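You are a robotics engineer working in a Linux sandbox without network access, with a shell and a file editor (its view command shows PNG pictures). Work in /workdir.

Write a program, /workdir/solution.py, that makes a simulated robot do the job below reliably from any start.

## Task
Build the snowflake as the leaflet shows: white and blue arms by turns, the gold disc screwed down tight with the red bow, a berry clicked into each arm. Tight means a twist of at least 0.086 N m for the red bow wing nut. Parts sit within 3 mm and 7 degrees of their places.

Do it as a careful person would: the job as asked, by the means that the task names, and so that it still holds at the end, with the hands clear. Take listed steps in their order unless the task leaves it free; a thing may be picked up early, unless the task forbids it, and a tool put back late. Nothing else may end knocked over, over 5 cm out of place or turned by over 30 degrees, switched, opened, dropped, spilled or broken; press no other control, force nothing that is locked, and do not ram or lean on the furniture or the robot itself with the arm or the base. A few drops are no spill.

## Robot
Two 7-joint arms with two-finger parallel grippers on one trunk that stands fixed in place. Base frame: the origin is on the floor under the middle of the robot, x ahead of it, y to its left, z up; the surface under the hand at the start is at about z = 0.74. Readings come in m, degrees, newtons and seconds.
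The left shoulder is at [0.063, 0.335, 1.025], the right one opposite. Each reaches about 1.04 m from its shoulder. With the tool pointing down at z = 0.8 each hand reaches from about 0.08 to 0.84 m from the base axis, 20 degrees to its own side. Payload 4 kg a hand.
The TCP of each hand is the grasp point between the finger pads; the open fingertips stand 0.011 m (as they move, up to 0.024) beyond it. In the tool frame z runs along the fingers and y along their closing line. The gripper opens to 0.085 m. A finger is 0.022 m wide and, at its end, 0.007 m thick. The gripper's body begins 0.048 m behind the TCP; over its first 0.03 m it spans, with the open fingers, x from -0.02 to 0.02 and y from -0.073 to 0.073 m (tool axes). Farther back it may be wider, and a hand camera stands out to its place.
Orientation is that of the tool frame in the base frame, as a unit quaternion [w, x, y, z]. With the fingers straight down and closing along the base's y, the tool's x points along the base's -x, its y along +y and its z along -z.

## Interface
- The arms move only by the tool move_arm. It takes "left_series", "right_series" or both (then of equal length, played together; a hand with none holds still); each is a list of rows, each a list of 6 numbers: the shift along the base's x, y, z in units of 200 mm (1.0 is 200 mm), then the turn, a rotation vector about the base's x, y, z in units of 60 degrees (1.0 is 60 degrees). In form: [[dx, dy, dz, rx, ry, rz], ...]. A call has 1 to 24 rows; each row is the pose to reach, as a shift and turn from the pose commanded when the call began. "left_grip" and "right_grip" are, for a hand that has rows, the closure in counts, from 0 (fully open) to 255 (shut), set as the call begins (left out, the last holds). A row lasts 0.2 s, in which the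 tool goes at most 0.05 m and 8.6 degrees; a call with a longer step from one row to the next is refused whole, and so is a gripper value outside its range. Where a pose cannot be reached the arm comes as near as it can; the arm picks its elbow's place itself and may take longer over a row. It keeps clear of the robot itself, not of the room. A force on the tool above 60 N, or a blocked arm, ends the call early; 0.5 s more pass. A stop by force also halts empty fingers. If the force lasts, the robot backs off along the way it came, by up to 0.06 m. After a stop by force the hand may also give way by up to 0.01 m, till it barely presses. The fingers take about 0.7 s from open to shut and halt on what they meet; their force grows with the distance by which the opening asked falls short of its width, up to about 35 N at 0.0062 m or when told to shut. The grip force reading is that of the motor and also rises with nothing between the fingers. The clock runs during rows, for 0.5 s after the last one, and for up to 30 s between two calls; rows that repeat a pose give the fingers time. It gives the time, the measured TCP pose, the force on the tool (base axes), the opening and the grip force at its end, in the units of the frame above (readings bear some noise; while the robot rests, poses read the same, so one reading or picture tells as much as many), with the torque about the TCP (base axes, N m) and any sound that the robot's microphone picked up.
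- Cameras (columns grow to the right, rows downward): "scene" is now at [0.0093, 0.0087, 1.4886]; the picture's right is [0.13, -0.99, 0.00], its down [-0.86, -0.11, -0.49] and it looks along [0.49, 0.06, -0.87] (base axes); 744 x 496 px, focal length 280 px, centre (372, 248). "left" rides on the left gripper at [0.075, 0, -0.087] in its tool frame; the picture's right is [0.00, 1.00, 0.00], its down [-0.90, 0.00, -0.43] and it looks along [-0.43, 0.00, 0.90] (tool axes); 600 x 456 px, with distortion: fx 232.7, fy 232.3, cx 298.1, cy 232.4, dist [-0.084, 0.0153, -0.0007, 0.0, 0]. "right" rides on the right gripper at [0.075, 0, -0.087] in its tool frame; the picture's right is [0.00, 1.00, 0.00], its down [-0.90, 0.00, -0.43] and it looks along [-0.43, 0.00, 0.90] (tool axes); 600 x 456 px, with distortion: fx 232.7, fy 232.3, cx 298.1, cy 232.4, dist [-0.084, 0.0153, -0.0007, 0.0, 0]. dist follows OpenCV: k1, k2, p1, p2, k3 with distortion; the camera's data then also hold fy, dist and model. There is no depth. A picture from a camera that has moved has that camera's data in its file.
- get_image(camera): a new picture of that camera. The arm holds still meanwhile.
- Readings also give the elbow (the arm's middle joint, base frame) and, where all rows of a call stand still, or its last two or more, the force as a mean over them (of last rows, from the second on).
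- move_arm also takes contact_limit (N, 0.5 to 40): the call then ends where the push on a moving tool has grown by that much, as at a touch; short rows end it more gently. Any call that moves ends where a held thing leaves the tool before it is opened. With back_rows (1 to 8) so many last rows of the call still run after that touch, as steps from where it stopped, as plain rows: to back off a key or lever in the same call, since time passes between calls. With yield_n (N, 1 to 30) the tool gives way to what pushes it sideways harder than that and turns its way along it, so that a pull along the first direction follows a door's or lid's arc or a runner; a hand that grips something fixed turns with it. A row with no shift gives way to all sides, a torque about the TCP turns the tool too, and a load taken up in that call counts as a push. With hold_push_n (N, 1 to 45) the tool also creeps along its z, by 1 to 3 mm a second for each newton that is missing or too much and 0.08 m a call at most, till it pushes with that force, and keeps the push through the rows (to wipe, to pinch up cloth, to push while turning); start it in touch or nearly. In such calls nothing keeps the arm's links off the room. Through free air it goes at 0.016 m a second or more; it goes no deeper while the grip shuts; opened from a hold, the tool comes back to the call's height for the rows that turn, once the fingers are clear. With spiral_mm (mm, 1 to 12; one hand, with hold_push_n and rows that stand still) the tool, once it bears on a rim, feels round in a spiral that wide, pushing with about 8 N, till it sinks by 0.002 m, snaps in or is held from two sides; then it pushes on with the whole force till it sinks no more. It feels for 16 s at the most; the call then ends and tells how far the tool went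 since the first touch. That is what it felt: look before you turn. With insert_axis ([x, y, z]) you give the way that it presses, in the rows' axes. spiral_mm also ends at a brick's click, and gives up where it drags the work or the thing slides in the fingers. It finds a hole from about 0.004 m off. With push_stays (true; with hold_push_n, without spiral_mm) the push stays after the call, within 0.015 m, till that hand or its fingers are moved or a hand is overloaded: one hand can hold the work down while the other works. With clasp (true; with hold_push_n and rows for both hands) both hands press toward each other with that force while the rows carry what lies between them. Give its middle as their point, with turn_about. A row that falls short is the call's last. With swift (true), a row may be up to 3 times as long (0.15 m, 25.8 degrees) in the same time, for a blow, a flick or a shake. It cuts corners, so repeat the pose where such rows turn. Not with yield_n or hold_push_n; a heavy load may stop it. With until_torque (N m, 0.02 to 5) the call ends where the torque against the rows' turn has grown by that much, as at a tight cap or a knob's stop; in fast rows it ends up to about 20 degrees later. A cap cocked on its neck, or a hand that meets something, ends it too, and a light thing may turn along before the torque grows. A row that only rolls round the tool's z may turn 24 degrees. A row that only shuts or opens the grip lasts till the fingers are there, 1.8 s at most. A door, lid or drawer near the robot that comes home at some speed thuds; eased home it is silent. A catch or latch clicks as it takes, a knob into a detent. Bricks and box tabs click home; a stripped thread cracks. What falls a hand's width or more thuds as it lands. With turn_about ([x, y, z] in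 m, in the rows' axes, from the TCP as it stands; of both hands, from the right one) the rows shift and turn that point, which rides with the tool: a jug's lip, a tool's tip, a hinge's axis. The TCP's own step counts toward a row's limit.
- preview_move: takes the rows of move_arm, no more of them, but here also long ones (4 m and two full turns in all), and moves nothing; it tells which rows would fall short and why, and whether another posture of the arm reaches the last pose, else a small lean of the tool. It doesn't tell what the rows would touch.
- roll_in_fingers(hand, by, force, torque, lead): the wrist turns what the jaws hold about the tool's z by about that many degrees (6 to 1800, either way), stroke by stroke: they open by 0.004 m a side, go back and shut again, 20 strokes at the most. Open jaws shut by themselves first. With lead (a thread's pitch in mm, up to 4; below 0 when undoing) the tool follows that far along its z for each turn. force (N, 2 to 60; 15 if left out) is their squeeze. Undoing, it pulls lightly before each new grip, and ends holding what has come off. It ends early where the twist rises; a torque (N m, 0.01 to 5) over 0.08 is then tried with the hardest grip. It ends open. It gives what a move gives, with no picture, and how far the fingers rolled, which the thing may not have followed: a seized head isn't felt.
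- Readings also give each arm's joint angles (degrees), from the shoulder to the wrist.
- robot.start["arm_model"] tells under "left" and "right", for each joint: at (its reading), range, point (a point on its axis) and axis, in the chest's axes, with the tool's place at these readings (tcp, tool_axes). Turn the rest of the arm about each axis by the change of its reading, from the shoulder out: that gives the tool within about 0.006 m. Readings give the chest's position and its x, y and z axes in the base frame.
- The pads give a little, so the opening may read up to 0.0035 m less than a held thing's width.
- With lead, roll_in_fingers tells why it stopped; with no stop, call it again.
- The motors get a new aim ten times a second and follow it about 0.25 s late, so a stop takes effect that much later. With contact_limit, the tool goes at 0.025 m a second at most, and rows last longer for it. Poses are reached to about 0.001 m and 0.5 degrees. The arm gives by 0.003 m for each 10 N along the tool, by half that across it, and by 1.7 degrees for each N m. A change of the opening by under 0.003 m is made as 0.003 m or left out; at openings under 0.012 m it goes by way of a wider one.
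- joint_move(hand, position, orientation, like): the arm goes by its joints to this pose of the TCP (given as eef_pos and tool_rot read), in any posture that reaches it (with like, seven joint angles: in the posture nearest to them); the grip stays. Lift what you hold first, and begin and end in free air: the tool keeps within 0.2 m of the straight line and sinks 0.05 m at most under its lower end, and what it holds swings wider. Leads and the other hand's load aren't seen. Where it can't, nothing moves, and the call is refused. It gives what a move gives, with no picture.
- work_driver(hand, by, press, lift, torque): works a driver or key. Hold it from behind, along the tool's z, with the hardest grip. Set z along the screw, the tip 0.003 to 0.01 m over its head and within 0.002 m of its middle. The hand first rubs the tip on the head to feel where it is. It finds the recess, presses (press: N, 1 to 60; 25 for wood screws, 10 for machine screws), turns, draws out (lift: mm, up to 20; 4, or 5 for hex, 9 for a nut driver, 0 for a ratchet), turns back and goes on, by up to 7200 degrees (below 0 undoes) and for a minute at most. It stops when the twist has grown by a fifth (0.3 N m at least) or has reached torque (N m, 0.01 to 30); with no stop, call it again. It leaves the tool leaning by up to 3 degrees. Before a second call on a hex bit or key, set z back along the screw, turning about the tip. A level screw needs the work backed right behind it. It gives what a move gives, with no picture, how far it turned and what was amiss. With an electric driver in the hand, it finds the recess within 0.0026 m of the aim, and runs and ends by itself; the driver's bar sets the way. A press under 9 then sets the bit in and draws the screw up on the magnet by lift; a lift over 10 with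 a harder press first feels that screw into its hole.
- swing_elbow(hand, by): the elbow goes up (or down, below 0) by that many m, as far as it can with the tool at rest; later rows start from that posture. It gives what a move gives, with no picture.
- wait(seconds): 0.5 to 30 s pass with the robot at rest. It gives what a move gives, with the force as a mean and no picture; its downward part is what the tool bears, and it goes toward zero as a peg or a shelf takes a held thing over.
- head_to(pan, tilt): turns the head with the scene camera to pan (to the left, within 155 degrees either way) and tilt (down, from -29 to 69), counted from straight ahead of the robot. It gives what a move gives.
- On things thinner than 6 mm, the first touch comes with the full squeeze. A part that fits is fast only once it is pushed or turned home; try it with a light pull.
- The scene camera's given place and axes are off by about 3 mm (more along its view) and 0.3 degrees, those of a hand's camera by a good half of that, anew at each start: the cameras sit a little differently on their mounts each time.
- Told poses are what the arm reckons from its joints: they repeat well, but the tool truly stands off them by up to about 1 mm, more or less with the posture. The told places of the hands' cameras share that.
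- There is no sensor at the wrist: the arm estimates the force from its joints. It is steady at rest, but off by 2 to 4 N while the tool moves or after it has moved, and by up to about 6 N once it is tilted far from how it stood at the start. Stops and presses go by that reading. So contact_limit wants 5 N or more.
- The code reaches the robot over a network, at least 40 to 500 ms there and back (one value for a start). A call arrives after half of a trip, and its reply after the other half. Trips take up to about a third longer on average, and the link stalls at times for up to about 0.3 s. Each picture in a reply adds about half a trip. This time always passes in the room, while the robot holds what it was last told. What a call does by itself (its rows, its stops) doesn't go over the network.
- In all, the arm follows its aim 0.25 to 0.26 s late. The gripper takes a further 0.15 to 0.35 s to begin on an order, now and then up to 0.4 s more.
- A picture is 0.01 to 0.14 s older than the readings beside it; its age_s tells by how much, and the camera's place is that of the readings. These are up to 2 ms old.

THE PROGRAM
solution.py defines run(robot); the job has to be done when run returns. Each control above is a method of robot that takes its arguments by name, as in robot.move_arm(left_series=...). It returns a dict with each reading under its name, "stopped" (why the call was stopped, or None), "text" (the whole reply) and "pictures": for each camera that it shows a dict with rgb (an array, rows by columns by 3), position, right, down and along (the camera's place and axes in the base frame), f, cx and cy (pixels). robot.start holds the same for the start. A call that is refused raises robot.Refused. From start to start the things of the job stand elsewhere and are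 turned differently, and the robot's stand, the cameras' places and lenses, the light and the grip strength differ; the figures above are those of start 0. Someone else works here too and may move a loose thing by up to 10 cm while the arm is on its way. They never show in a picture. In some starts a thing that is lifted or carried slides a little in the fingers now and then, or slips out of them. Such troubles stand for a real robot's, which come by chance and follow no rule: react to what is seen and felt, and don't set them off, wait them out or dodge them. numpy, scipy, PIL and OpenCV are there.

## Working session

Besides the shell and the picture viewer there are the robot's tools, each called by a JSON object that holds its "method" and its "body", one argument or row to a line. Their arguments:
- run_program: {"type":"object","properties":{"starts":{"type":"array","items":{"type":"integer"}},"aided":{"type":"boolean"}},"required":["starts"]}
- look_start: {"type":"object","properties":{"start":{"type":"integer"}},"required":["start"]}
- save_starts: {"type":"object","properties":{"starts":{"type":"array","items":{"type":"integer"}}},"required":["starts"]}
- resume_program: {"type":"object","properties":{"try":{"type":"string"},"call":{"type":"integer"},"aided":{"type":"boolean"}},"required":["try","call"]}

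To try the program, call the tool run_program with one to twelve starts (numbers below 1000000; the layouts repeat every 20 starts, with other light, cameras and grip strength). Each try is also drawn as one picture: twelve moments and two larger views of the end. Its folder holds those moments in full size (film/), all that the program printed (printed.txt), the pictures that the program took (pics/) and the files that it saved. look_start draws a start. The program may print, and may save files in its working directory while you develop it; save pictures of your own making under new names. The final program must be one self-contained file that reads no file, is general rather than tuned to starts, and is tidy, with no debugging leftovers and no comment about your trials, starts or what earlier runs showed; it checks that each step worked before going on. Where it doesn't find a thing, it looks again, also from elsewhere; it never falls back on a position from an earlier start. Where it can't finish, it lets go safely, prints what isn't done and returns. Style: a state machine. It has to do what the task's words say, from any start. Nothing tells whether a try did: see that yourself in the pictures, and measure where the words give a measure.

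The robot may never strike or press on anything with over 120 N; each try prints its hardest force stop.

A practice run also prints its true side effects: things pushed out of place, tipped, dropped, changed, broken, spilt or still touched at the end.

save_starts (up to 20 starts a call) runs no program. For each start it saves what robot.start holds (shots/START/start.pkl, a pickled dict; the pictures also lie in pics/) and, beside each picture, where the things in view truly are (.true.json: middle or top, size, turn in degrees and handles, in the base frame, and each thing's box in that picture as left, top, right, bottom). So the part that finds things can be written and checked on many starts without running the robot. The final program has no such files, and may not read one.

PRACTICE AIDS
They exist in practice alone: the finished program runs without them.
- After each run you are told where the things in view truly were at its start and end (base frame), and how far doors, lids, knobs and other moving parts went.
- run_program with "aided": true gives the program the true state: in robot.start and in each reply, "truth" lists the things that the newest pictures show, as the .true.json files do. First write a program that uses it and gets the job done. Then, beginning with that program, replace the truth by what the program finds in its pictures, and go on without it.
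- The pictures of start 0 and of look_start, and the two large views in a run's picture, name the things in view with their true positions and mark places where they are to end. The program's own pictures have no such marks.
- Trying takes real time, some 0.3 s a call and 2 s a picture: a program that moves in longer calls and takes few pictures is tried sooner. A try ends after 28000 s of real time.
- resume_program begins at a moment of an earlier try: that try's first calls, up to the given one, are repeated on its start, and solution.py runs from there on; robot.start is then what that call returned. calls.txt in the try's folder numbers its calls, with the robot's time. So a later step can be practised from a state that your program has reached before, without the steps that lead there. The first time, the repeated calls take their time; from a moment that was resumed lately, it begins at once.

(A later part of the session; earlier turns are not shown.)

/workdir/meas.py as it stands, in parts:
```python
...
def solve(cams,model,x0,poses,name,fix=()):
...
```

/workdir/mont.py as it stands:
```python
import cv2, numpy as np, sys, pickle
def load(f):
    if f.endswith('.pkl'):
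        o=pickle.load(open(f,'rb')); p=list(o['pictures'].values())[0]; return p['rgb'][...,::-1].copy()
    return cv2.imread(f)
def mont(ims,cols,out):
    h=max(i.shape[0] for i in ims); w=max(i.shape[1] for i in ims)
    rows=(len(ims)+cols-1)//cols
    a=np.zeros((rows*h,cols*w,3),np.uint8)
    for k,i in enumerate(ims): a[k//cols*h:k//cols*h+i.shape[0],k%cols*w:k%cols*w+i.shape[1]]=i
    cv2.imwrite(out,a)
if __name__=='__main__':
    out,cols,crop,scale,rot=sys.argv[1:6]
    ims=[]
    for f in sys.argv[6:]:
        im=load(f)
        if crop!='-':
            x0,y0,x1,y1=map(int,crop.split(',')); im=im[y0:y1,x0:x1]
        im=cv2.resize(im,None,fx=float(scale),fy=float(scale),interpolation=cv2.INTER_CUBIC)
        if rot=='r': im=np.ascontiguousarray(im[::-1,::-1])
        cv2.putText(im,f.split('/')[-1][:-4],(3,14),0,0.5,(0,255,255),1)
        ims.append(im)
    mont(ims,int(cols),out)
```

View /workdir/v/a.png

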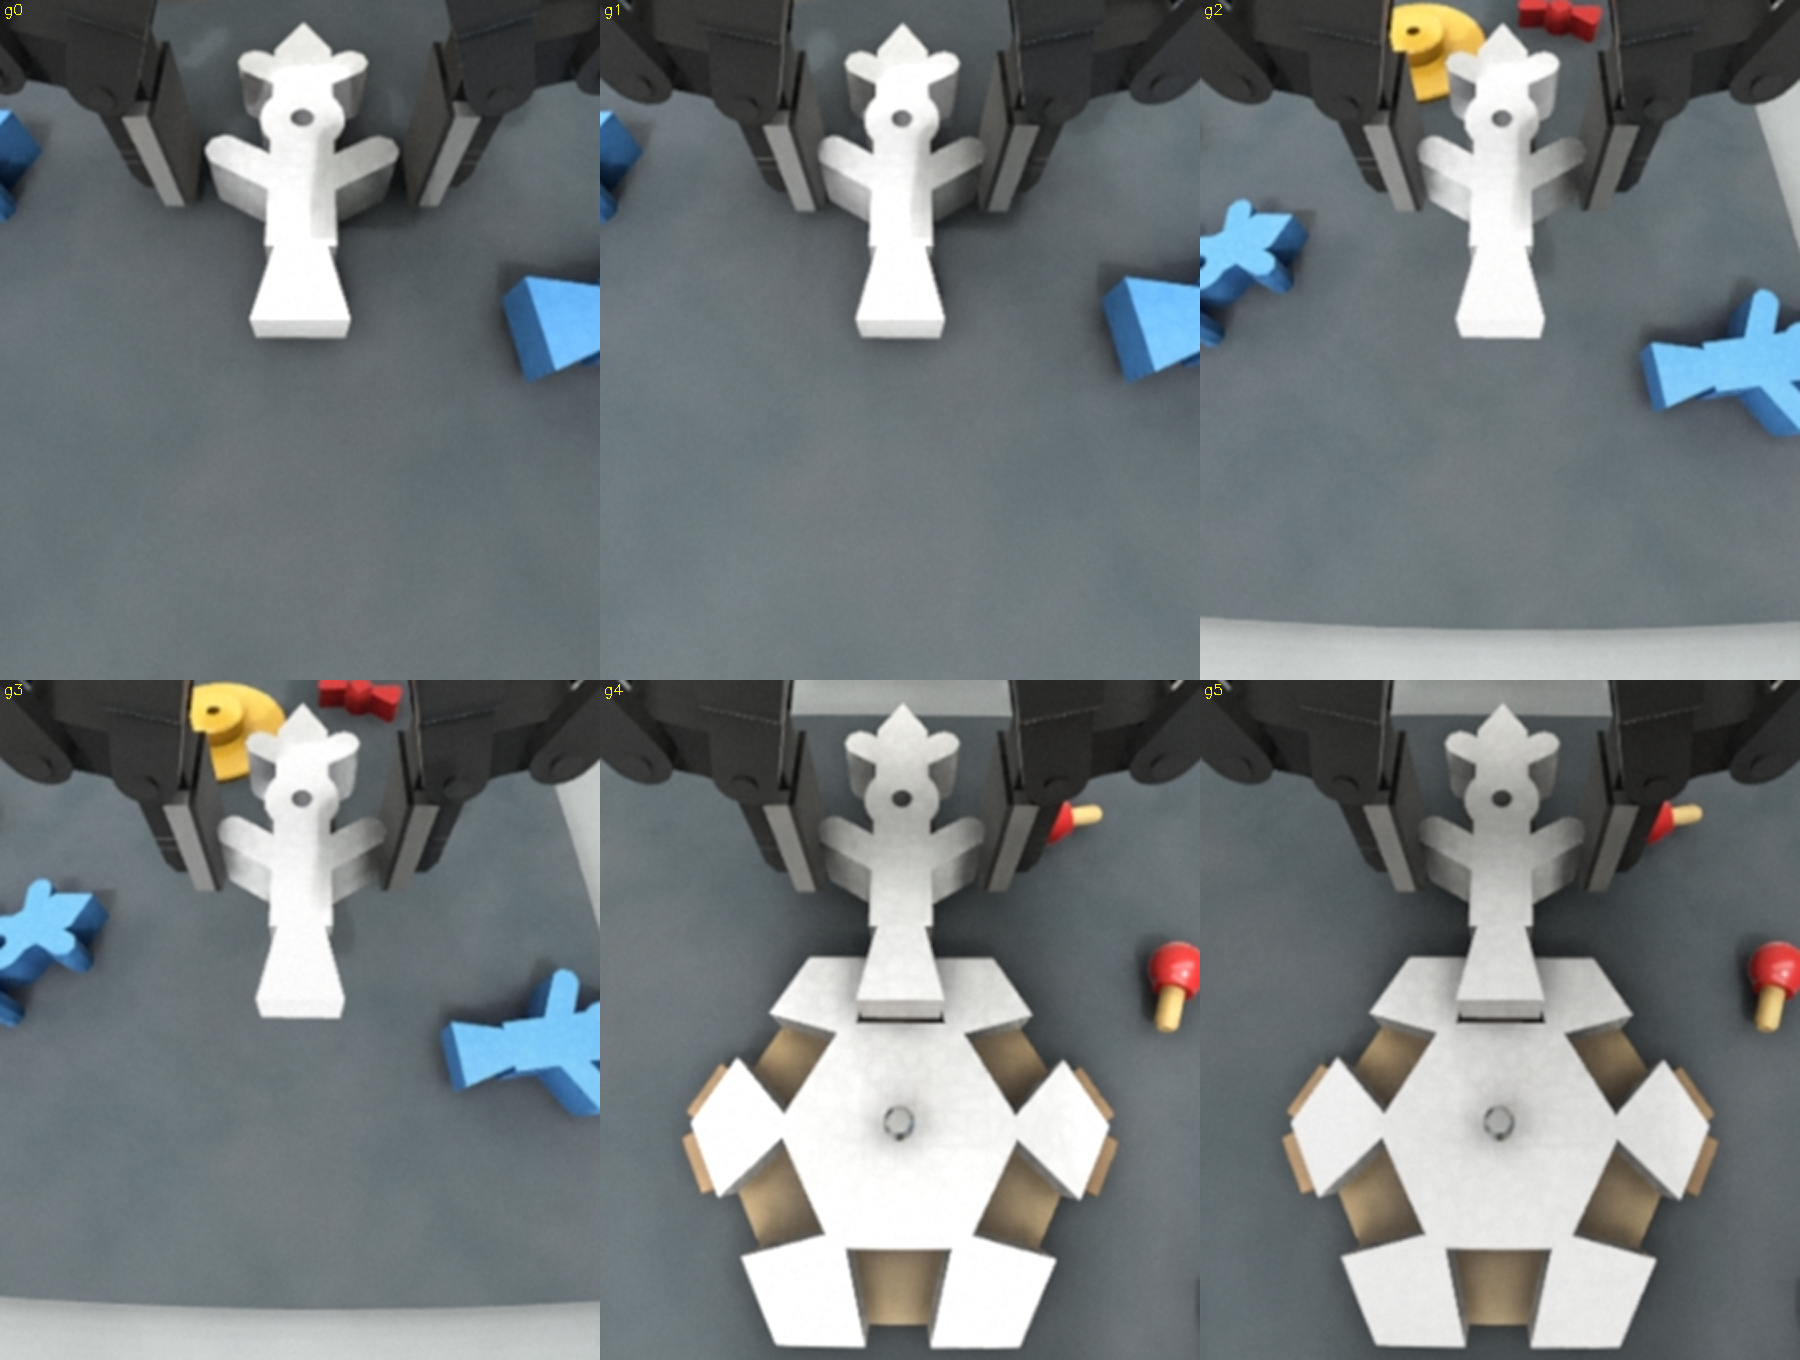

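```bash
cd /workdir; mkdir -p src
cat > src/a_base.py <<'EOF'
"""Builds the foam snowflake: six arms into the hub, the gold disc, the red bow, six berries.

Lengths are in metres and angles in degrees. A pose is a 4 x 4 matrix in the base frame.
"""
from dataclasses import dataclass

import cv2
import numpy as np
from scipy.ndimage import map_coordinates
from scipy.optimize import minimize
from scipy.spatial.transform import Rotation

MM = 0.001
UP = np.array([0.0, 0.0, 1.0])

# The kit. Heights count from the top of the work board.
TABLE_Z = 0.74
BOARD_THICK = 9 * MM
BOARD_BOX = (-0.14, 0.16, -0.36, 0.36)         # x and y limits, seen from the hub
RACK_BOX = (0.088, 0.112, 0.16, 0.34)
RACK_TOP = 14 * MM
HUB_TOP = 17 * MM
STUD_TOP = 40 * MM
ARM_THICK = 18 * MM
ARM_SPAN = 48.7 * MM                           # across the long branches, where it is gripped
ARM_SEAT = 69.2 * MM                           # from the hub's axis to a seated arm's grip point
ARM_TAIL = -44.2 * MM
ARM_HOLE = 10.8 * MM
DISC_RADIUS = 35.3 * MM
DISC_HEIGHT = 14 * MM
BOSS_WIDTH = 29 * MM
BOW_LENGTH = 42 * MM
BOW_HEIGHT = 14 * MM
BALL_RADIUS = 8 * MM
STEM_RADIUS = 2.6 * MM
STEM_TIP = 19 * MM                             # from the middle of a berry's ball
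BERRY_SEAT = 7.5 * MM                          # the ball's middle over the face that it sits on
LEAFLET_SIZE = (0.193, 0.42, 0.265)


# ---------------------------------------------------------------- poses

def unit(v):
    v = np.asarray(v, float)
    return v / (np.linalg.norm(v, axis=-1, keepdims=True) + 1e-12)


def shift(x=0.0, y=0.0, z=0.0):
    pose = np.eye(4)
    pose[:3, 3] = x, y, z
    return pose


def spin(rotvec):
    """The pose of a turn by a rotation vector in degrees."""
    pose = np.eye(4)
    pose[:3, :3] = Rotation.from_rotvec(rotvec, degrees=True).as_matrix()
    return pose


def turn(axis, angle):
    return spin(np.eye(3)["xyz".index(axis)] * angle)


def placed(pose, position):
    """The same orientation at another position."""
    pose = pose.copy()
    pose[:3, 3] = position
    return pose


def inverse(pose):
    return np.linalg.inv(pose)


def apply(pose, points):
    return np.asarray(points, float) @ pose[:3, :3].T + pose[:3, 3]


def turn_between(a, b):
    """The rotation vector, in base axes, that takes pose a's orientation to pose b's."""
    return Rotation.from_matrix(b[:3, :3] @ a[:3, :3].T).as_rotvec(degrees=True)


def angle_between(u, v):
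    return float(np.degrees(np.arccos(np.clip(unit(u) @ unit(v), -1, 1))))


def turn_onto(u, v):
    """The shortest turn that takes direction u to direction v."""
    return spin(unit(np.cross(u, v)) * angle_between(u, v))


def heading(v):
    return float(np.degrees(np.arctan2(v[1], v[0])))


def wrap(angle, period=360.0):
    return (angle + period / 2) % period - period / 2


def flat(x, y, z, yaw=0.0):
    return shift(x, y, z) @ turn("z", yaw)


def pointing_down(yaw, tilt=0.0):
    """A tool orientation with the camera at the side opposite to the heading yaw.

    A tilt swings the fingertips toward the camera's side, so that the camera goes up.
    """
    return turn("z", yaw) @ turn("y", 180 + tilt)


def apart(a, b):
    """The level distance between two positions."""
    return float(np.hypot(*(np.asarray(a)[:2] - np.asarray(b)[:2])))


def box(x0, x1, y0, y1, z0, z1):
    return np.array([[x, y, z] for x in (x0, x1) for y in (y0, y1) for z in (z0, z1)], float)


def ring(radius, z, count=24):
    a = np.arange(count) * 2 * np.pi / count
    return np.c_[radius * np.cos(a), radius * np.sin(a), np.full(count, z)]


def prism(outline, z0, z1):
    outline = np.asarray(outline, float)
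    return np.vstack([np.c_[outline, np.full(len(outline), z)] for z in (z0, z1)])


EOF
cat > src/b_view.py <<'EOF'
# ---------------------------------------------------------------- pictures

class View:
    """A picture with its camera. For a hand's camera, tool is the hand's pose at that time."""

    def __init__(self, picture, tool=None, gap=0.085):
        self.rgb = picture["rgb"].astype(np.float32)
        self.eye = np.array(picture["position"], float)
        axes = np.array([picture["right"], picture["down"], picture["along"]], float).T
        self.axes = Rotation.from_matrix(axes).as_matrix()
        self.focal = np.array([picture["f"], picture.get("fy", picture["f"])])
        self.centre = np.array([picture["cx"], picture["cy"]])
        self.dist = np.array(picture.get("dist", np.zeros(5)), float)
        self.tool, self.gap = tool, gap
        self.channels = {}
        self.fingers = np.zeros(self.rgb.shape[:2], np.uint8)
        if tool is not None:
            self.fingers = self.cover([apply(tool, piece) for piece in finger_pieces(gap)])

    def project(self, points):
        q = (np.asarray(points) - self.eye) @ self.axes
        depth = np.maximum(q[..., 2], 1e-3)
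        x, y = q[..., 0] / depth, q[..., 1] / depth
        r = np.minimum(x * x + y * y, 6.0)
        k1, k2, p1, p2, k3 = self.dist
        g = 1 + r * (k1 + r * (k2 + r * k3))
        u = x * g + 2 * p1 * x * y + p2 * (r + 2 * x * x)
        v = y * g + p1 * (r + 2 * y * y) + 2 * p2 * x * y
        return np.stack([u, v], -1) * self.focal + self.centre

    def ray(self, pixel):
        seen = (np.asarray(pixel, float) - self.centre) / self.focal
        xy = seen.copy()
        for _ in range(12):
            point = self.eye + self.axes @ np.r_[xy, 1.0]
            xy += seen - (self.project(point) - self.centre) / self.focal
        return unit(self.axes @ np.r_[xy, 1.0])

    def on_level(self, pixel, z):
        ray = self.ray(pixel)
        return self.eye + ray * (z - self.eye[2]) / min(ray[2], -0.05)

    def cover(self, pieces, grow=2):
        """The mask of the pixels that these convex pieces cover."""
        mask = np.zeros(self.rgb.shape[:2], np.uint8)
        for piece in pieces:
            pixels = np.clip(self.project(piece), -4000, 4000)
            cv2.fillConvexPoly(mask, cv2.convexHull(np.round(pixels).astype(np.int32)), 1)
        return cv2.dilate(mask, np.ones((2 * grow + 1, 2 * grow + 1), np.uint8))

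    def shows(self, pixels, hidden=None, border=4):
        """Which of these pixels lie in the picture and outside the mask hidden."""
        height, width = self.fingers.shape
        u, v = np.round(np.clip(pixels, -9, 9999)).astype(int).T
        inside = (u >= border) & (u < width - border) & (v >= border) & (v < height - border)
        mask = self.fingers if hidden is None else hidden
        return (inside & (mask[v.clip(0, height - 1), u.clip(0, width - 1)] == 0)).T

    def channel(self, mix):
        """The picture as one slightly smoothed channel, mixed from red, green and blue."""
        if mix not in self.channels:
            self.channels[mix] = cv2.GaussianBlur(self.rgb @ np.float32(mix), (0, 0), 0.6)
        return self.channels[mix]


def sample(image, pixels):
    return map_coordinates(image, [pixels[..., 1], pixels[..., 0]], order=1, mode="nearest")


# ---------------------------------------------------------------- the hand's shape

def fingertip(gap):
    """How far the fingertips stand beyond the TCP at this opening."""
    return np.interp(gap, np.array([0, 18, 28, 38, 52, 69, 85]) * MM,
                     np.array([24.1, 24.0, 23.6, 22.8, 20.6, 16.6, 11.0]) * MM)


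def finger_pieces(gap):
    """The fingers and the palm as convex pieces in the tool frame; the two pads come first."""
    y, tip = gap / 2 / MM, fingertip(gap) / MM
    knuckle = np.interp(gap, [0, 0.018, 0.052, 0.085], [62, 66, 71, 74])
    side = [box(-11, 11, y, y + 7.5, tip - 38, tip),
            box(-11, 11, y + 7, y + 13, tip - 40, tip - 6),
            np.vstack([box(-14, 14, y + 1, y + 28, tip - 52, tip - 41),
                       box(-14, 14, knuckle - 14, knuckle, -85, -65)]),
            np.vstack([box(-19.5, 19.5, y, y + 13, tip - 50, tip - 38),
                       box(-19.5, 19.5, 7, 20, -80, -68)])]
    pieces = [piece * [1, sign, 1] for piece in side for sign in (1, -1)]
    return [piece * MM for piece in pieces + [box(-18, 18, -32, 32, -100, -47)]]


WRIST_PIECES = [piece * MM for piece in (
    np.vstack([ring(39, -100), ring(39, -160)]),
    np.vstack([ring(42, -160), ring(48, -330)]),
    box(35, 102, -20, 20, -128, -82),
    box(-58, -30, -21, 21, -121, -82),
    box(35, 90, -47, 47, -174, -132))]


EOF
cat > src/c_shape.py <<'EOF'
# ---------------------------------------------------------------- the parts' shapes

# Colour mixes that are high on a part and fall across its edge.
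WHITE = (0.34, 0.33, 0.33)
BLUE = (-0.7, 0.0, 1.0)
GOLD = (0.6, 0.4, -1.0)
RED = (1.0, -0.5, -0.5)
WOOD = (0.2, 0.8, -0.9)
DARK = (-0.34, -0.33, -0.33)


@dataclass
class Edges:
    """Points on a part's edges, with the way along the edge and the way out of the part."""
    points: np.ndarray
    along: np.ndarray
    outward: np.ndarray
    mix: tuple

    def where(self, keep):
        return Edges(self.points[keep], self.along[keep], self.outward[keep], self.mix)


def outline_edges(outline, z, mix, step=1.2 * MM):
    """The edges of a level face whose outline runs counter-clockwise."""
    points, along = [], []
    for a, b in zip(outline, np.roll(outline, -1, 0)):
        length = np.linalg.norm(b - a)
        count = int((length - 1.2 * MM) / step) + 1
        for s in length / 2 + (np.arange(count) - (count - 1) / 2) * step:
            points.append([*(a + (b - a) * s / length), z])
            along.append([*(b - a) / length, 0.0])
    return Edges(np.array(points), np.array(along), np.cross(along, UP), mix)


def circle_edges(radius, z, mix, count, hole=False, x=0.0):
    radial = ring(1.0, 0.0, count)
    return Edges(radial * radius + [x, 0, z], np.cross(UP, radial), -radial if hole else radial, mix)


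def outline_seen_from(eye, pieces, mix, step=0.9 * MM):
    """The edges along which a union of convex pieces stands out, as seen from eye."""
    way = unit(np.vstack(pieces).mean(0) - eye)
    right = unit(np.cross(way, np.eye(3)[np.argmin(abs(way))]))
    axes = np.array([right, np.cross(way, right)]).T

    def picture(points):
        return ((points - eye) @ axes / ((points - eye) @ way)[:, None] * 1000).astype(np.float32)

    corners = [piece[cv2.convexHull(picture(piece), returnPoints=False)[:, 0]] for piece in pieces]
    points, along, outward = [], [], []
    for k, hull in enumerate(corners):
        sides = np.roll(hull, -1, 0) - hull
        counts = np.maximum(np.round(np.linalg.norm(sides, axis=1) / step), 1).astype(int)
        side = np.repeat(np.arange(len(hull)), counts)
        share = np.concatenate([(np.arange(n) + 0.5) / n for n in counts])
        mine = hull[side] + sides[side] * share[:, None]
        normal = unit(np.cross(sides[side], mine - eye))
        normal *= np.sign(np.sum(normal * (mine - hull.mean(0)), 1))[:, None]
        keep = np.ones(len(mine), bool)
        probe = picture(mine + normal * 0.8 * MM)
        for other in corners[:k] + corners[k + 1:]:
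            a = picture(other)
            e, d = np.roll(a, -1, 0) - a, probe[:, None] - a
            cross = e[:, 0] * d[..., 1] - e[:, 1] * d[..., 0]
            keep &= ~((cross >= 0).all(1) | (cross <= 0).all(1))
        points.append(mine[keep])
        along.append(unit(sides[side])[keep])
        outward.append(normal[keep])
    return Edges(np.vstack(points), np.vstack(along), np.vstack(outward), mix)


def mirrored(half):
    """A whole outline in metres from its left half in mm, listed from tail to tip."""
    half = np.array(half, float)
    return np.vstack([half * [1, -1], half[half[:, 1] > 0][::-1]]) * MM


class Shape:
    """A part's edges to find it by and its convex pieces, in its own frame."""
    fixed_edges = ()
    pieces = ()

    def edges(self, eye):
        return self.fixed_edges


class ArmShape(Shape):
    """x runs to the tip; the origin lies on the top face between the long branches' ends."""
    OUTLINE = mirrored([
        (-44.2, 10.55), (-26.9, 6.0), (-26.9, 8), (-12.1, 8), (-3.5, 22.9), (0, 24.35), (3.3, 22.95),
        (4.85, 18.9), (-1.45, 8), (2.8, 8.1), (6.15, 10.4), (10.7, 11.15), (15, 10.2), (17.9, 8.05),
        (22.6, 8.05), (27.8, 17.05), (31.2, 18.35), (34.45, 16.95), (36, 13.1), (33.1, 8), (35.8, 8.3),
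        (48.4, 0)])

    def __init__(self, mix, squash=1.0):
        self.mix = mix
        outline = self.OUTLINE * [1, squash]
        hole = circle_edges(2.9 * MM, 0, mix, 16, hole=True, x=ARM_HOLE)
        hole.points[:, 1] *= squash
        self.fixed_edges = [outline_edges(outline, 0, mix), hole]
        count = len(outline)
        spans = [[0, 1], [2, 3, 14, 20, 21], [9, 10, 11, 12, 13]]
        groups = [span + [count - 1 - i for i in span] for span in spans]
        for branch in ([3, 4, 5, 6, 7, 8], [14, 15, 16, 17, 18, 19]):
            groups += [branch, [count - 1 - i for i in branch]]
        self.pieces = [prism(outline[group], -ARM_THICK + (4 * MM if k == 0 else 0), 0)
                       for k, group in enumerate(groups)]


class HubShape(Shape):
    """The origin lies on the top face at the stud; x runs through a slot."""

    def __init__(self):
        sector = np.array([(42, -6.55, 0), (24.4, -11.25, 0), (24.4, 11.25, 0), (42, 6.55, 0),
                           (42, 24.25, 0)]) * MM
        self.outline = np.vstack([apply(turn("z", 60 * k), sector) for k in range(6)])[:, :2]
        self.fixed_edges = [outline_edges(self.outline, 0, WHITE)]
        self.pieces = [prism(self.outline[4::5], -HUB_TOP, 0),
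                       np.vstack([ring(3 * MM, 0, 8), ring(3 * MM, STUD_TOP - HUB_TOP, 8)])]

    def rim(self):
        """The hub with only its outer edges, which stay in sight when its slots are filled."""
        edges = self.fixed_edges[0]
        radial = np.sum(edges.points * edges.outward, 1)
        shape = Shape()
        shape.fixed_edges = [edges.where((radial > 41 * MM) & (np.linalg.norm(edges.points, axis=1) > 43.2 * MM))]
        shape.pieces = self.pieces
        return shape


class DiscShape(Shape):
    """The origin lies in the middle of the underside."""

    def __init__(self):
        self.pieces = [np.vstack([ring(DISC_RADIUS, 0, 72), ring(DISC_RADIUS, 3 * MM, 72)]),
                       np.vstack([ring(BOSS_WIDTH / 2, 3 * MM), ring(BOSS_WIDTH / 2, DISC_HEIGHT)])]
        self.hole = circle_edges(3.2 * MM, DISC_HEIGHT, GOLD, 24, hole=True)

    def edges(self, eye):
        return [outline_seen_from(eye, self.pieces, GOLD, 3 * MM), self.hole]


class BowShape(Shape):
    """The origin lies at the mouth of the thread, z along the thread and x along the wings."""

    def __init__(self):
        wing = np.array([(6, -2.5), (19, -7.5), (21, -5.5), (21, 5.5), (19, 7.5), (6, 2.5)]) * MM
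        knot = np.vstack([ring(7 * MM, 0), ring(7 * MM, 12 * MM), ring(5 * MM, BOW_HEIGHT)])
        self.pieces = [knot] + [prism(wing * sign, 0, 12.5 * MM) for sign in (1, -1)]

    def edges(self, eye):
        return [outline_seen_from(eye, self.pieces, RED)]


class BerryShape(Shape):
    """The origin lies in the middle of the ball, and the stem runs along -z."""

    def __init__(self):
        lifts = np.radians(np.arange(-75, 90, 30))
        ball = np.vstack([ring(BALL_RADIUS * np.cos(a), BALL_RADIUS * np.sin(a), 12) for a in lifts])
        self.stem = np.vstack([ring(STEM_RADIUS, -BERRY_SEAT, 16), ring(STEM_RADIUS, 1 * MM - STEM_TIP, 16),
                               ring(STEM_RADIUS - 0.8 * MM, -STEM_TIP, 16)])
        self.pieces = [ball, self.stem]

    def edges(self, eye):
        way, distance = unit(eye), np.linalg.norm(eye)
        radial = apply(turn_onto(UP, way + 1e-6), ring(1.0, 0.0, 48))
        lean = BALL_RADIUS / distance
        outward = radial * np.sqrt(1 - lean ** 2) + way * lean
        ball = Edges(outward * BALL_RADIUS, np.cross(way, radial), outward, RED)
        stem = outline_seen_from(eye, [self.stem], WOOD, 0.6 * MM)
        sight = unit(stem.points - eye)
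        off_ball = np.linalg.norm(np.cross(sight, eye), axis=1) > BALL_RADIUS + 0.8 * MM
        return [ball.where(outward[:, 2] > -0.55), stem.where(off_ball & (stem.points[:, 2] < -9.5 * MM))]


ARMS = {"white": ArmShape(WHITE), "blue": ArmShape(BLUE)}
HUB, DISC, BOW, BERRY = HubShape(), DiscShape(), BowShape(), BerryShape()


# ---------------------------------------------------------------- fitting a shape to pictures

@dataclass
class Fit:
    pose: np.ndarray
    match: float        # the share of the edge points in sight that have an edge right at them
    seen: float         # the share of the edge points that are in sight
    matches: list       # match for each group of edges

    def good(self, match=0.6, seen=0.3):
        return self.match >= match and self.seen >= seen


def search_edges(view, edges, pose, reach, hidden):
    """Looks across each projected edge point for the three strongest steps in colour.

    Returns how the points move across their edges with the pose, and the steps' offsets in pixels.
    """
    points = apply(pose, edges.points)
    pixels = view.project(points)
    shown = view.shows(pixels, hidden) if len(points) else np.zeros(0, bool)
    points, pixels = points[shown], pixels[shown]
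    slope = np.stack([view.project(points + step) - pixels for step in np.eye(3) * 1e-5], -1) / 1e-5
    along = unit(np.einsum("nij,nj->ni", slope, edges.along[shown] @ pose[:3, :3].T))
    outward = np.einsum("nij,nj->ni", slope, edges.outward[shown] @ pose[:3, :3].T)
    across = along[:, ::-1] * [1, -1]
    across *= np.sign(np.sum(across * outward, 1))[:, None]
    steps = np.arange(-reach - 1.25, reach + 1.3, 0.25)
    lines = pixels[:, None] + steps[:, None] * across[:, None]
    profile = sum(sample(view.channel(edges.mix), lines + k * along[:, None]) for k in (-0.7, 0, 0.7)) / 3
    fall, steps = profile[:, :-8] - profile[:, 8:], steps[4:-4]
    before, here, after = fall[:, :-2], fall[:, 1:-1], fall[:, 2:]
    peak = (here >= before) & (here > after) & (here > 7) & (here > 0.3 * fall.max(1, keepdims=True, initial=0))
    exact = steps[1:-1] + 0.125 * (before - after) / np.minimum(before - 2 * here + after, -1e-6)
    best = np.argsort(-here * peak, axis=1)[:, :3]
    offsets = np.take_along_axis(np.where(peak, exact, 1e3), best, 1)
    pull = np.einsum("ni,nij->nj", across, slope)
    jacobian = np.c_[pull * MM, np.cross(points - pose[:3, 3], pull) * np.pi / 180, np.ones(len(points))]
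    return jacobian, offsets


def fit(views, shape, start, slack, reaches=(6, 4, 2.5, 1.5), hidden=None, prior=None):
    """Moves a shape from the pose start till its edges lie on those of the pictures.

    slack tells how far the pose may lie from prior (start, if there is none): in mm along the
    base axes and in degrees about them. hidden holds a mask for each view, else the fingers hide.
    """
    pose, bloom = start.copy(), 0.0
    prior = start if prior is None else prior
    stiffness = 1 / np.r_[slack, 0.15] ** 2
    hidden = hidden or [None] * len(views)
    for reach in reaches:
        found, total = [], 0
        for view, mask in zip(views, hidden):
            for edges in shape.edges(apply(inverse(pose), view.eye)):
                found.append(search_edges(view, edges, pose, reach, mask))
                total += len(edges.points)
        jacobian, offsets = (np.vstack(part) for part in zip(*found))
        if len(offsets) < 8:
            return Fit(pose, 0.0, 0.0, [0.0] * len(found))
        gone = np.r_[(pose - prior)[:3, 3] / MM, turn_between(prior, pose), 0.0]
        step = np.r_[np.zeros(6), bloom]
        for width in np.geomspace(reach * 0.6, max(reach * 0.2, 0.35), 6):
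            misses = offsets - (jacobian @ step)[:, None]
            miss = misses[np.arange(len(misses)), abs(misses).argmin(1)]
            weight = (abs(miss) < 100) / (1 + (miss / width) ** 2) ** 2 / max(width, 0.6) ** 2
            normal = jacobian.T @ (jacobian * weight[:, None]) + np.diag(stiffness)
            step += np.linalg.solve(normal, jacobian.T @ (weight * miss) - stiffness * (gone + step))
        pose = placed(spin(step[3:6]) @ pose, pose[:3, 3] + step[:3] * MM)
        bloom = step[6]
    hit = abs(offsets - (jacobian @ step)[:, None]).min(1) < 0.7
    groups = np.split(hit, np.cumsum([len(part[1]) for part in found])[:-1])
    return Fit(pose, float(hit.mean()), len(hit) / total, [g.sum() / max(len(g), 1) for g in groups])


def best_fit(views, shape, starts, slack, **options):
    fits = [fit(views, shape, start, slack, **options) for start in starts]
    return max(fits, key=lambda f: f.match * np.sqrt(f.seen))


EOF
cat > dev.py <<'EOF'
import glob, pickle, json, time
exec(''.join(open(f).read() for f in sorted(glob.glob('/workdir/src/[a-y]_*.py'))))
from mont import mont
np.set_printoptions(precision=4, suppress=True, linewidth=170)
NOM=np.eye(4); NOM[:3,:3]=Rotation.from_matrix(np.array([[0,1,0],[-0.9026,0,-0.4305],[-0.4305,0,0.9026]]).T).as_matrix(); NOM[:3,3]=[0.075,0,-0.087]
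def pview(p,gap=0.085,hand=True):
    v=View(p)
    if not hand: return v
    C=np.eye(4); C[:3,:3]=v.axes; C[:3,3]=v.eye
    return View(p,C@inverse(NOM),gap)
def pk(f,gap=0.085):
    o=pickle.load(open(f,'rb')); return pview(list(o['pictures'].values())[0],gap)
def png(f,gap=0.085):
    p=json.load(open(f[:-4]+'.json')); p['rgb']=cv2.imread(f)[...,::-1]; return pview(p,gap,'scene' not in f)
def desc(P): return '%s rv%s'%((P[:3,3]*1000).round(2),Rotation.from_matrix(P[:3,:3]).as_euler('ZYX',degrees=True).round(2))
def overlay(v,items,scale=4,size=None,mask=False,centre=None):
    pts=[]
    for shape,pose in items:
        for e in shape.edges(apply(inverse(pose),v.eye)): pts.append(v.project(apply(pose,e.points)))
    allp=np.vstack(pts) if pts else np.array([centre]); c=(allp.min(0)+allp.max(0))/2 if centre is None else np.array(centre)
    size=size or int((allp.max(0)-allp.min(0)).max()+20)
    x0,y0=np.round(c-size/2).astype(int)
    M=np.array([[scale,0,-x0*scale],[0,scale,-y0*scale]],float)
    rgb=v.rgb.copy()
    if mask: rgb[v.fingers>0,0]+=70
    im=cv2.warpAffine(rgb.clip(0,255).astype(np.uint8)[...,::-1],M,(int(size*scale),int(size*scale)),flags=cv2.INTER_CUBIC)
    for p in (allp if pts else []): cv2.circle(im,tuple(np.round((p-[x0,y0])*scale*16).astype(int)),12,(0,255,0),-1,cv2.LINE_AA,4)
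    return im
EOF
cat > t1.py <<'EOF'
from dev import *
d='runs/003_start0/'; ims=[]
def one(f,shape,pose,slack=(3,3,1,3,3,10),gap=0.085,**k):
    v=pk(f,gap); t=time.time(); r=fit([v],shape,pose,slack,**k); print(f[-6:],desc(r.pose),round(r.match,2),round(r.seen,2),np.round(r.matches,2),'%.2fs'%(time.time()-t))
    im=overlay(v,[(shape,r.pose)],4); ims.append(cv2.resize(im,(380,380),interpolation=cv2.INTER_AREA if im.shape[0]>380 else cv2.INTER_CUBIC)); return r
for n in ['b0','b1','b2']: one(d+n+'.pkl',BOW,flat(.501,-.264,.749,73))
none=[np.zeros((456,600),np.uint8)]
one('runs/005_start0/b0.pkl',BOW,flat(.42,-.10,.945-.025,0),(3,3,3,3,3,5))
one('runs/005_start0/b2.pkl',BOW,shift(.42,-.11,.93)@turn('x',45)@flat(0,0,-.025,90),(3,3,3,3,3,5))
for n in ['d0','d1']: one(d+n+'.pkl',DISC,flat(.48,-.19,.749))
one('runs/005_start0/d0.pkl',DISC,flat(.42,-.10,.945-.029,0),(3,3,3,3,3,5))
one('runs/005_start0/di.pkl',DISC,shift(.42,-.11,.93)@turn('x',45)@flat(0,0,-.029,90),(3,3,3,3,3,5),gap=0.0288)
one('runs/005_start0/bg.pkl',BOW,flat(.501,-.264,.749,73),gap=0.042,hidden=none)
for f in ['runs/002_start0/p5.pkl',d+'r0.pkl',d+'r1.pkl']: one(f,BERRY,flat(.475,-.0485,.757,102)@turn('y',90),(3,3,1,15,15,15))
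for f in ['runs/002_start0/p5.pkl',d+'h1.pkl']: one(f,BERRY,flat(.421,-.081,.757,-24)@turn('y',90),(3,3,1,15,15,15))
mont(ims,5,'v/a.png')
EOF
python3 t1.py
```

```text
b0.pkl [ 500.19 -263.08  748.01] rv[74.08 -2.38  1.12] 0.82 1.0 [0.82] 0.02s
b1.pkl [ 499.24 -263.18  748.98] rv[72.92  1.6   3.44] 0.71 1.0 [0.71] 0.02s
b2.pkl [ 500.14 -264.25  748.22] rv[72.56  2.87  0.53] 0.79 1.0 [0.79] 0.01s
b0.pkl [ 416.66 -105.44  919.94] rv[-1.35 -0.55 -5.64] 0.91 1.0 [0.91] 0.01s
b2.pkl [416.81 -87.64 910.74] rv[ 89.18 -44.07  -0.01] 0.72 1.0 [0.72] 0.01s
d0.pkl [ 478.84 -189.67  749.56] rv[ 0.66 -0.33  0.  ] 0.96 1.0 [0.95 1.  ] 0.01s
d1.pkl [ 479.55 -189.68  751.15] rv[1.41 1.02 0.23] 1.0 1.0 [1. 1.] 0.01s
d0.pkl [ 418.65 -100.03  915.36] rv[-0.03  0.18  1.5 ] 0.56 1.0 [0.7  0.08] 0.01s
di.pkl [417.55 -88.99 909.67] rv[ 90.29 -45.5   -0.16] 0.84 0.77 [1.  0.5] 0.01s
bg.pkl [ 501.04 -263.37  745.6 ] rv[74.37 -2.34  3.29] 0.76 1.0 [0.76] 0.01s
p5.pkl [473.88 -48.74 756.75] rv[136.78  85.53  33.87] 0.79 1.0 [0.71 0.86] 0.01s
r0.pkl [473.84 -48.85 756.8 ] rv[ -70.73   77.41 -176.26] 1.0 1.0 [1. 1.] 0.01s
r1.pkl [473.96 -48.73 756.85] rv[143.3   83.72  38.53] 0.84 1.0 [0.74 0.93] 0.01s
p5.pkl [419.39 -79.81 757.18] rv[-142.01   57.5  -120.31] 0.81 1.0 [0.56 1.  ] 0.01s
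h1.pkl [418.46 -80.24 756.28] rv[121.48  88.8  147.36] 0.82 1.0 [0.73 0.93] 0.02s
```

View /workdir/v/a.png

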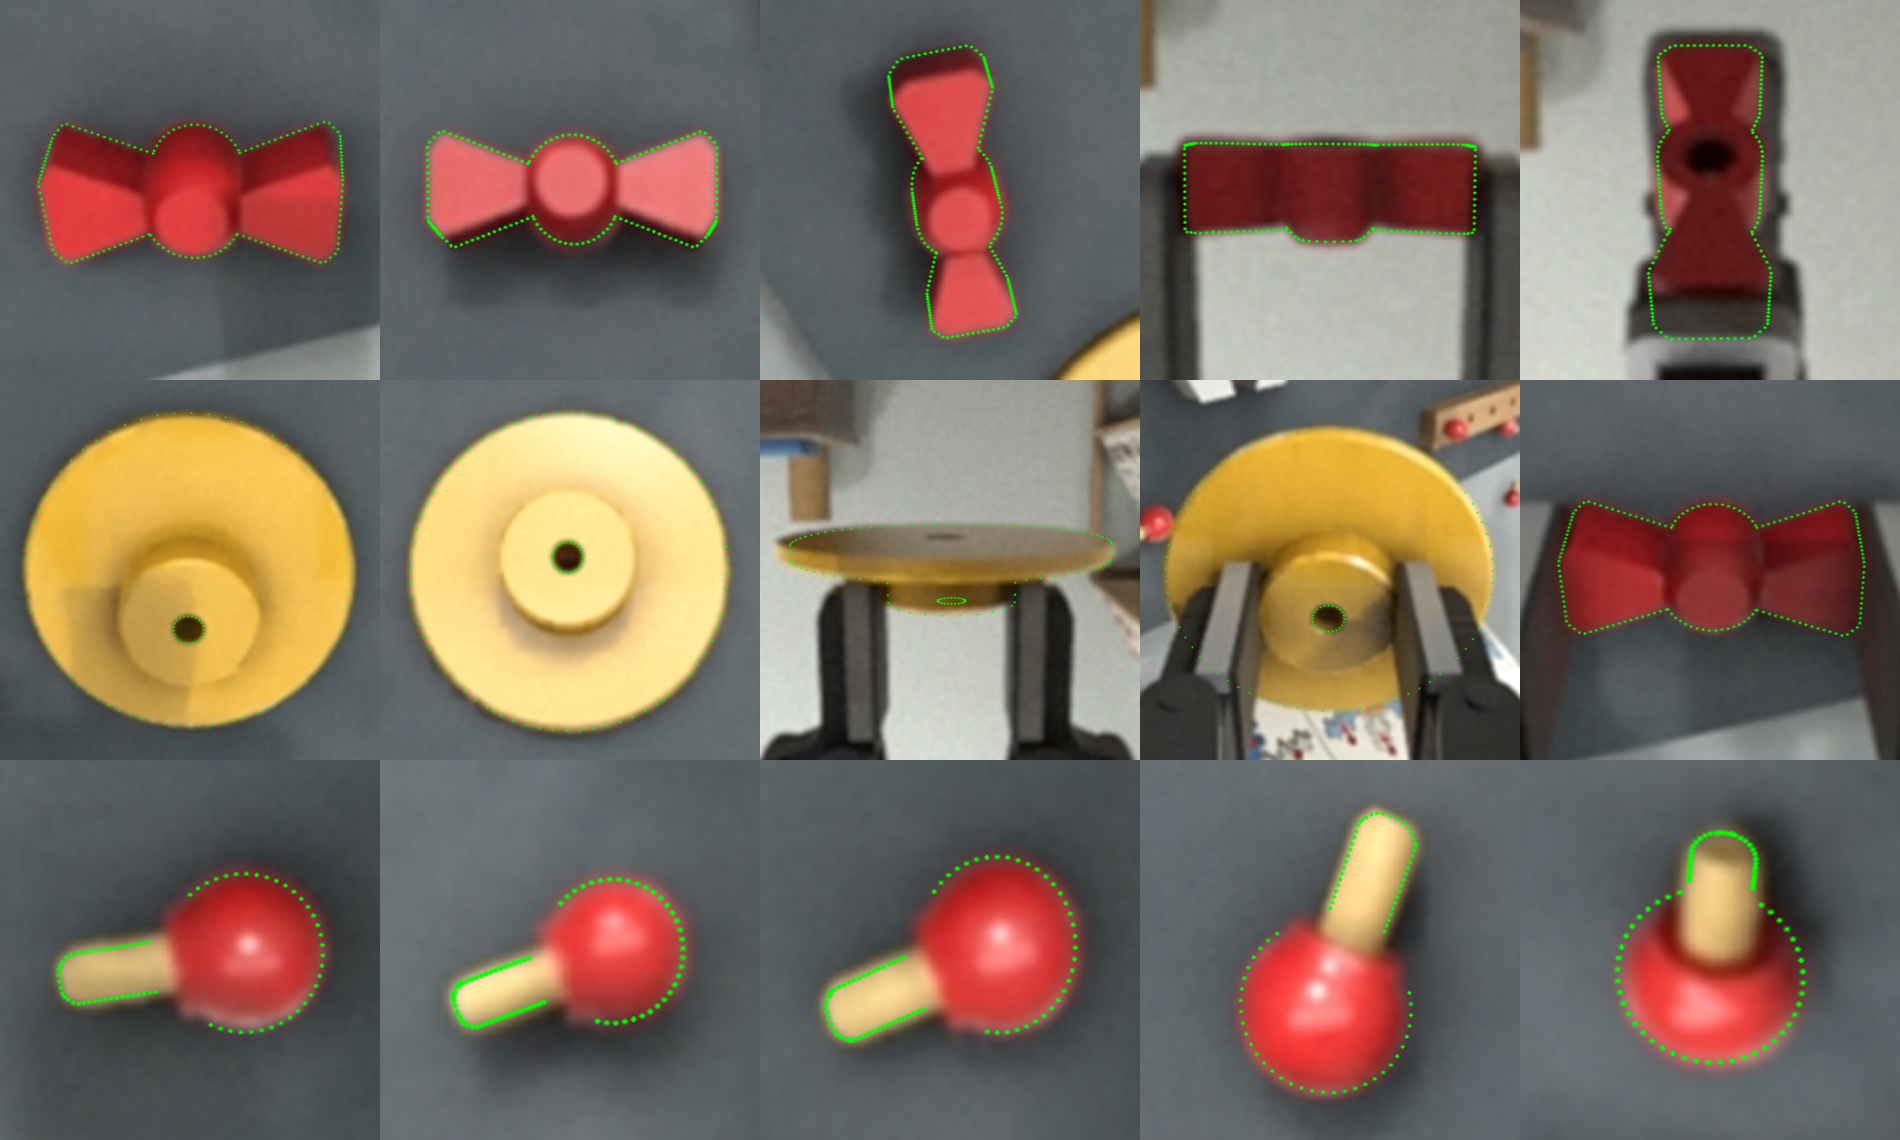

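```bash
cd /workdir; cat > t2.py <<'EOF'
from dev import *
d='runs/003_start0/'
def cost(shape,items):
    c=0;n=0
    for v,pose,slack,hid in items:
        r=fit([v],shape,pose,slack,reaches=(3,2,1.5,1.5),hidden=[hid])
        for e in shape.edges(apply(inverse(r.pose),v.eye)):
            J,o=search_edges(v,e,r.pose,1.5,hid); m=abs(o).min(1); c+=np.log1p((np.minimum(m,1.5)/0.3)**2).sum(); n+=len(m)
    return c/n
none=np.zeros((456,600),np.uint8)
def opt(make,x0,items,name):
    o=minimize(lambda x:cost(make(x),items),x0,method='Nelder-Mead',options=dict(initial_simplex=np.vstack([x0,x0+np.eye(len(x0))*0.4]),maxfev=260,xatol=0.02,fatol=0.001))
    print(name,cost(make(x0),items),o.fun,o.x.round(2))
def bow(x):
    s=BowShape(); wi,xo,wo,L,we,hw,rk,hk,rt=x
    wing=np.array([(6,-wi),(xo,-wo),(L,-we),(L,we),(xo,wo),(6,wi)])*MM
    s.pieces=[np.vstack([ring(rk*MM,0),ring(rk*MM,hk*MM),ring(rt*MM,14*MM)])]+[prism(wing*g,0,hw*MM) for g in (1,-1)]; return s
S=(2,2,.4,.3,.3,3)
items=[(pk(f),flat(.500,-.2635,.749,73),S,None) for f in [d+'b0.pkl',d+'b1.pkl',d+'b2.pkl','runs/002_start0/p3.pkl']]+[(pk('runs/005_start0/bg.pkl'),flat(.4995,-.2635,.749,73),S,none),(pk('runs/005_start0/b0.pkl'),flat(.4185,-.10,.920,0),(2,.6,2,.5,.5,1),None)]
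opt(bow,np.array([2.5,19,7.5,21,5.5,12.5,7.3,11,5.]),items,'bow')
def disc(x):
    s=DiscShape(); r,h,rh,hh=x
    s.pieces[0]=np.vstack([ring(r*MM,0,72),ring(r*MM,h*MM,72)]); s.hole=circle_edges(rh*MM,hh*MM,GOLD,24,hole=True); return s
items=[(pk(f),flat(.479,-.1897,.749),S,None) for f in [d+'d0.pkl',d+'d1.pkl','runs/002_start0/p2.pkl','runs/002_start0/p3.pkl']]+[(pk('runs/005_start0/dg.pkl',.0288),flat(.479,-.1897,.749),S,None)]
opt(disc,np.array([35.3,3,3.2,14.]),items,'disc')
def berry(x):
    global BALL_RADIUS
    import dev
    dev.BALL_RADIUS=x[0]*MM; s=BerryShape()
    s.stem=np.vstack([ring(x[1]*MM,-7.5*MM,16),ring(x[1]*MM,(x[3]-x[2])*MM,16),ring((x[1]-x[4])*MM,-x[2]*MM,16)]); return s
S=(2,2,.4,1.5,1.5,5)
items=[(pk(f),flat(.474,-.0487,.757,102)@turn('y',90),S,None) for f in ['runs/002_start0/p5.pkl',d+'r0.pkl',d+'r1.pkl','runs/002_start0/p2.pkl']]+[(pk(f),flat(.419,-.080,.757,-24)@turn('y',90),S,None) for f in ['runs/002_start0/p5.pkl',d+'h1.pkl',d+'h0.pkl',d+'r0.pkl']]
opt(berry,np.array([8,2.7,19,1,.8]),items,'berry')
EOF
time python3 t2.py; python3 mont.py v/a.png 3 270,110,330,200 7 r runs/003_start0/h[23].pkl runs/003_start0/a1.pkl
```

```text
bow 1.2586553161565257 0.9205870215329147 [ 2.7  19.01  7.23 20.67  4.29 12.51  7.27 10.62  5.26]
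disc 1.0881900329327094 0.4099620316643784 [36.41  0.96  3.23 12.01]
berry 1.1086220468146915 0.3199513738678322 [ 7.58  2.98 18.91  1.72  1.03]
real	0m42.918s
user	0m42.979s
sys	0m0.108s
```

View /workdir/v/a.png

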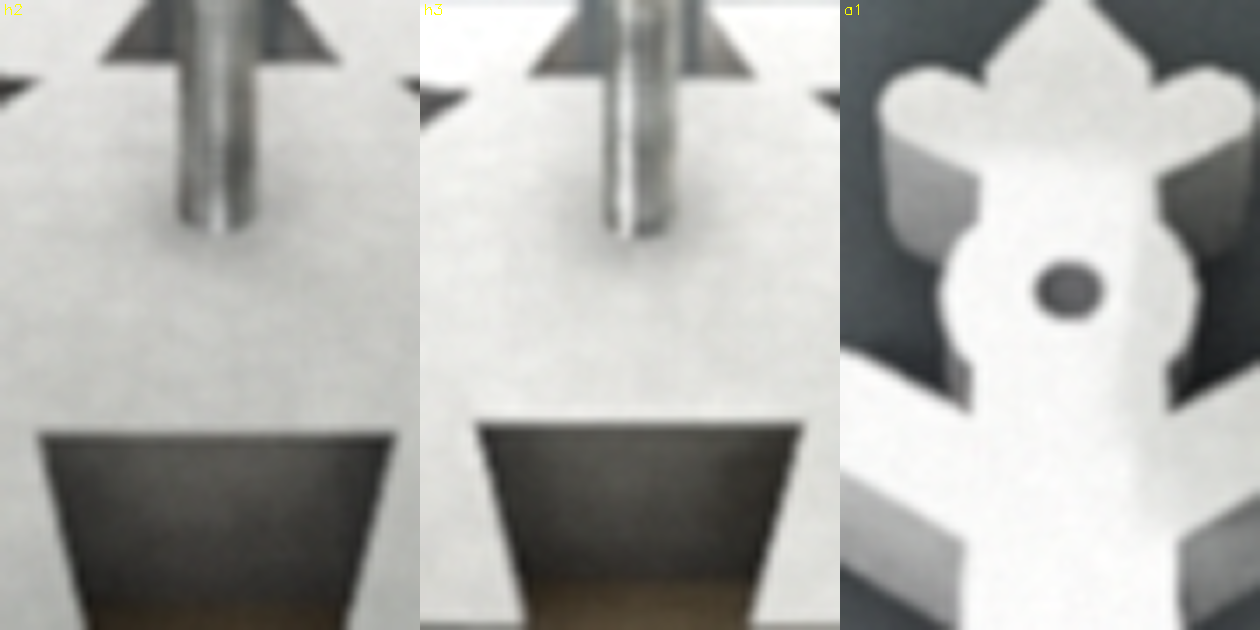

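```bash
cd /workdir; sed -i 's/S=(2,2,.4,.3,.3,3)/S=(2,2,.003,.003,.003,3)/; s/S=(2,2,.4,1.5,1.5,5)/S=(2,2,.003,.5,.5,5)/' t2.py; time python3 t2.py
cat > t3.py <<'EOF'
from dev import *
for f in ['g0','g1','g2','g4','g5']:
    v=pk(f'runs/006_start0/{f}.pkl',0.058 if f=='g0' else 0.043)
    start=v.tool@shift(0,0,0.006)@turn('y',180)@shift(0,0,0)
    for sq in ([1.0] if f=='g0' else [0.875,0.885,0.895]):
        r=fit([v],ArmShape(WHITE,sq),start,(3,3,3,5,5,5),hidden=[np.zeros((456,600),np.uint8)])
        print(f,sq,desc(inverse(v.tool)@r.pose@turn('y',180)),round(r.match,2),r.matches[1])
    if f in('g4','g5'):
        A=ArmShape(WHITE,0.885); hid=v.fingers|v.cover([apply(r.pose,p) for p in A.pieces])
        h=fit([v],HUB,flat(.378,0,.766),(3,3,2,1,1,3),hidden=[hid]); print(' hub',desc(h.pose),h.match,h.seen,' rel',desc(inverse(h.pose)@r.pose))
EOF
python3 t3.py
```

```text
bow 1.3030497799729583 1.0059150470714568 [ 2.66 19.13  7.16 20.42  5.31 12.76  7.16 11.15  5.33]
disc 1.327963014078743 0.4677767443887966 [36.35  0.96  3.18 11.87]
berry 1.1282020492984282 0.3498983884202468 [ 7.58  2.96 18.95  1.43  1.12]
g0 1.0 [1.98 0.18 5.54] rv[0.45 0.46 0.1 ] 1.0 0.9375
g1 0.875 [1.99 0.28 5.74] rv[ 0.29  0.69 -0.13] 0.95 0.75
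g1 0.885 [1.92 0.28 5.83] rv[ 0.29  0.55 -0.15] 0.93 0.625
g1 0.895 [1.82 0.28 5.99] rv[ 0.29  0.36 -0.22] 0.93 0.625
g2 0.875 [1.98 0.28 5.84] rv[ 0.35  0.5  -0.07] 0.91 0.8125
g2 0.885 [1.23 0.28 6.81] rv[ 0.35 -0.04 -0.1 ] 0.91 0.8125
g2 0.895 [0.47 0.29 7.8 ] rv[ 0.35 -0.6  -0.13] 0.91 0.9375
g4 0.875 [1.35 0.28 6.69] rv[ 0.33  0.11 -0.11] 0.98 0.9375
g4 0.885 [1.21 0.29 6.86] rv[ 0.32 -0.07 -0.1 ] 0.98 0.9375
g4 0.895 [1.09 0.29 7.02] rv[ 0.32 -0.23 -0.15] 0.95 0.8125
 hub [376.92   0.4  765.82] rv[-0.21  0.12  0.01] 1.0 0.9232456140350878  rel [68.62  0.14 19.85] rv[ 0.1  -0.46  0.03]
g5 0.875 [1.3  0.29 6.74] rv[ 0.32  0.13 -0.16] 0.98 0.875
g5 0.885 [1.19 0.29 6.86] rv[ 0.32 -0.03 -0.09] 0.97 0.9375
g5 0.895 [1.13 0.29 6.95] rv[ 0.32 -0.15 -0.13] 0.93 0.8125
 hub [376.91   0.39 765.84] rv[-0.21  0.08 -0.04] 1.0 0.9232456140350878  rel [68.6   0.14 19.84] rv[ 0.1  -0.33  0.07]
real	0m39.268s
user	0m39.131s
sys	0m0.129s
```

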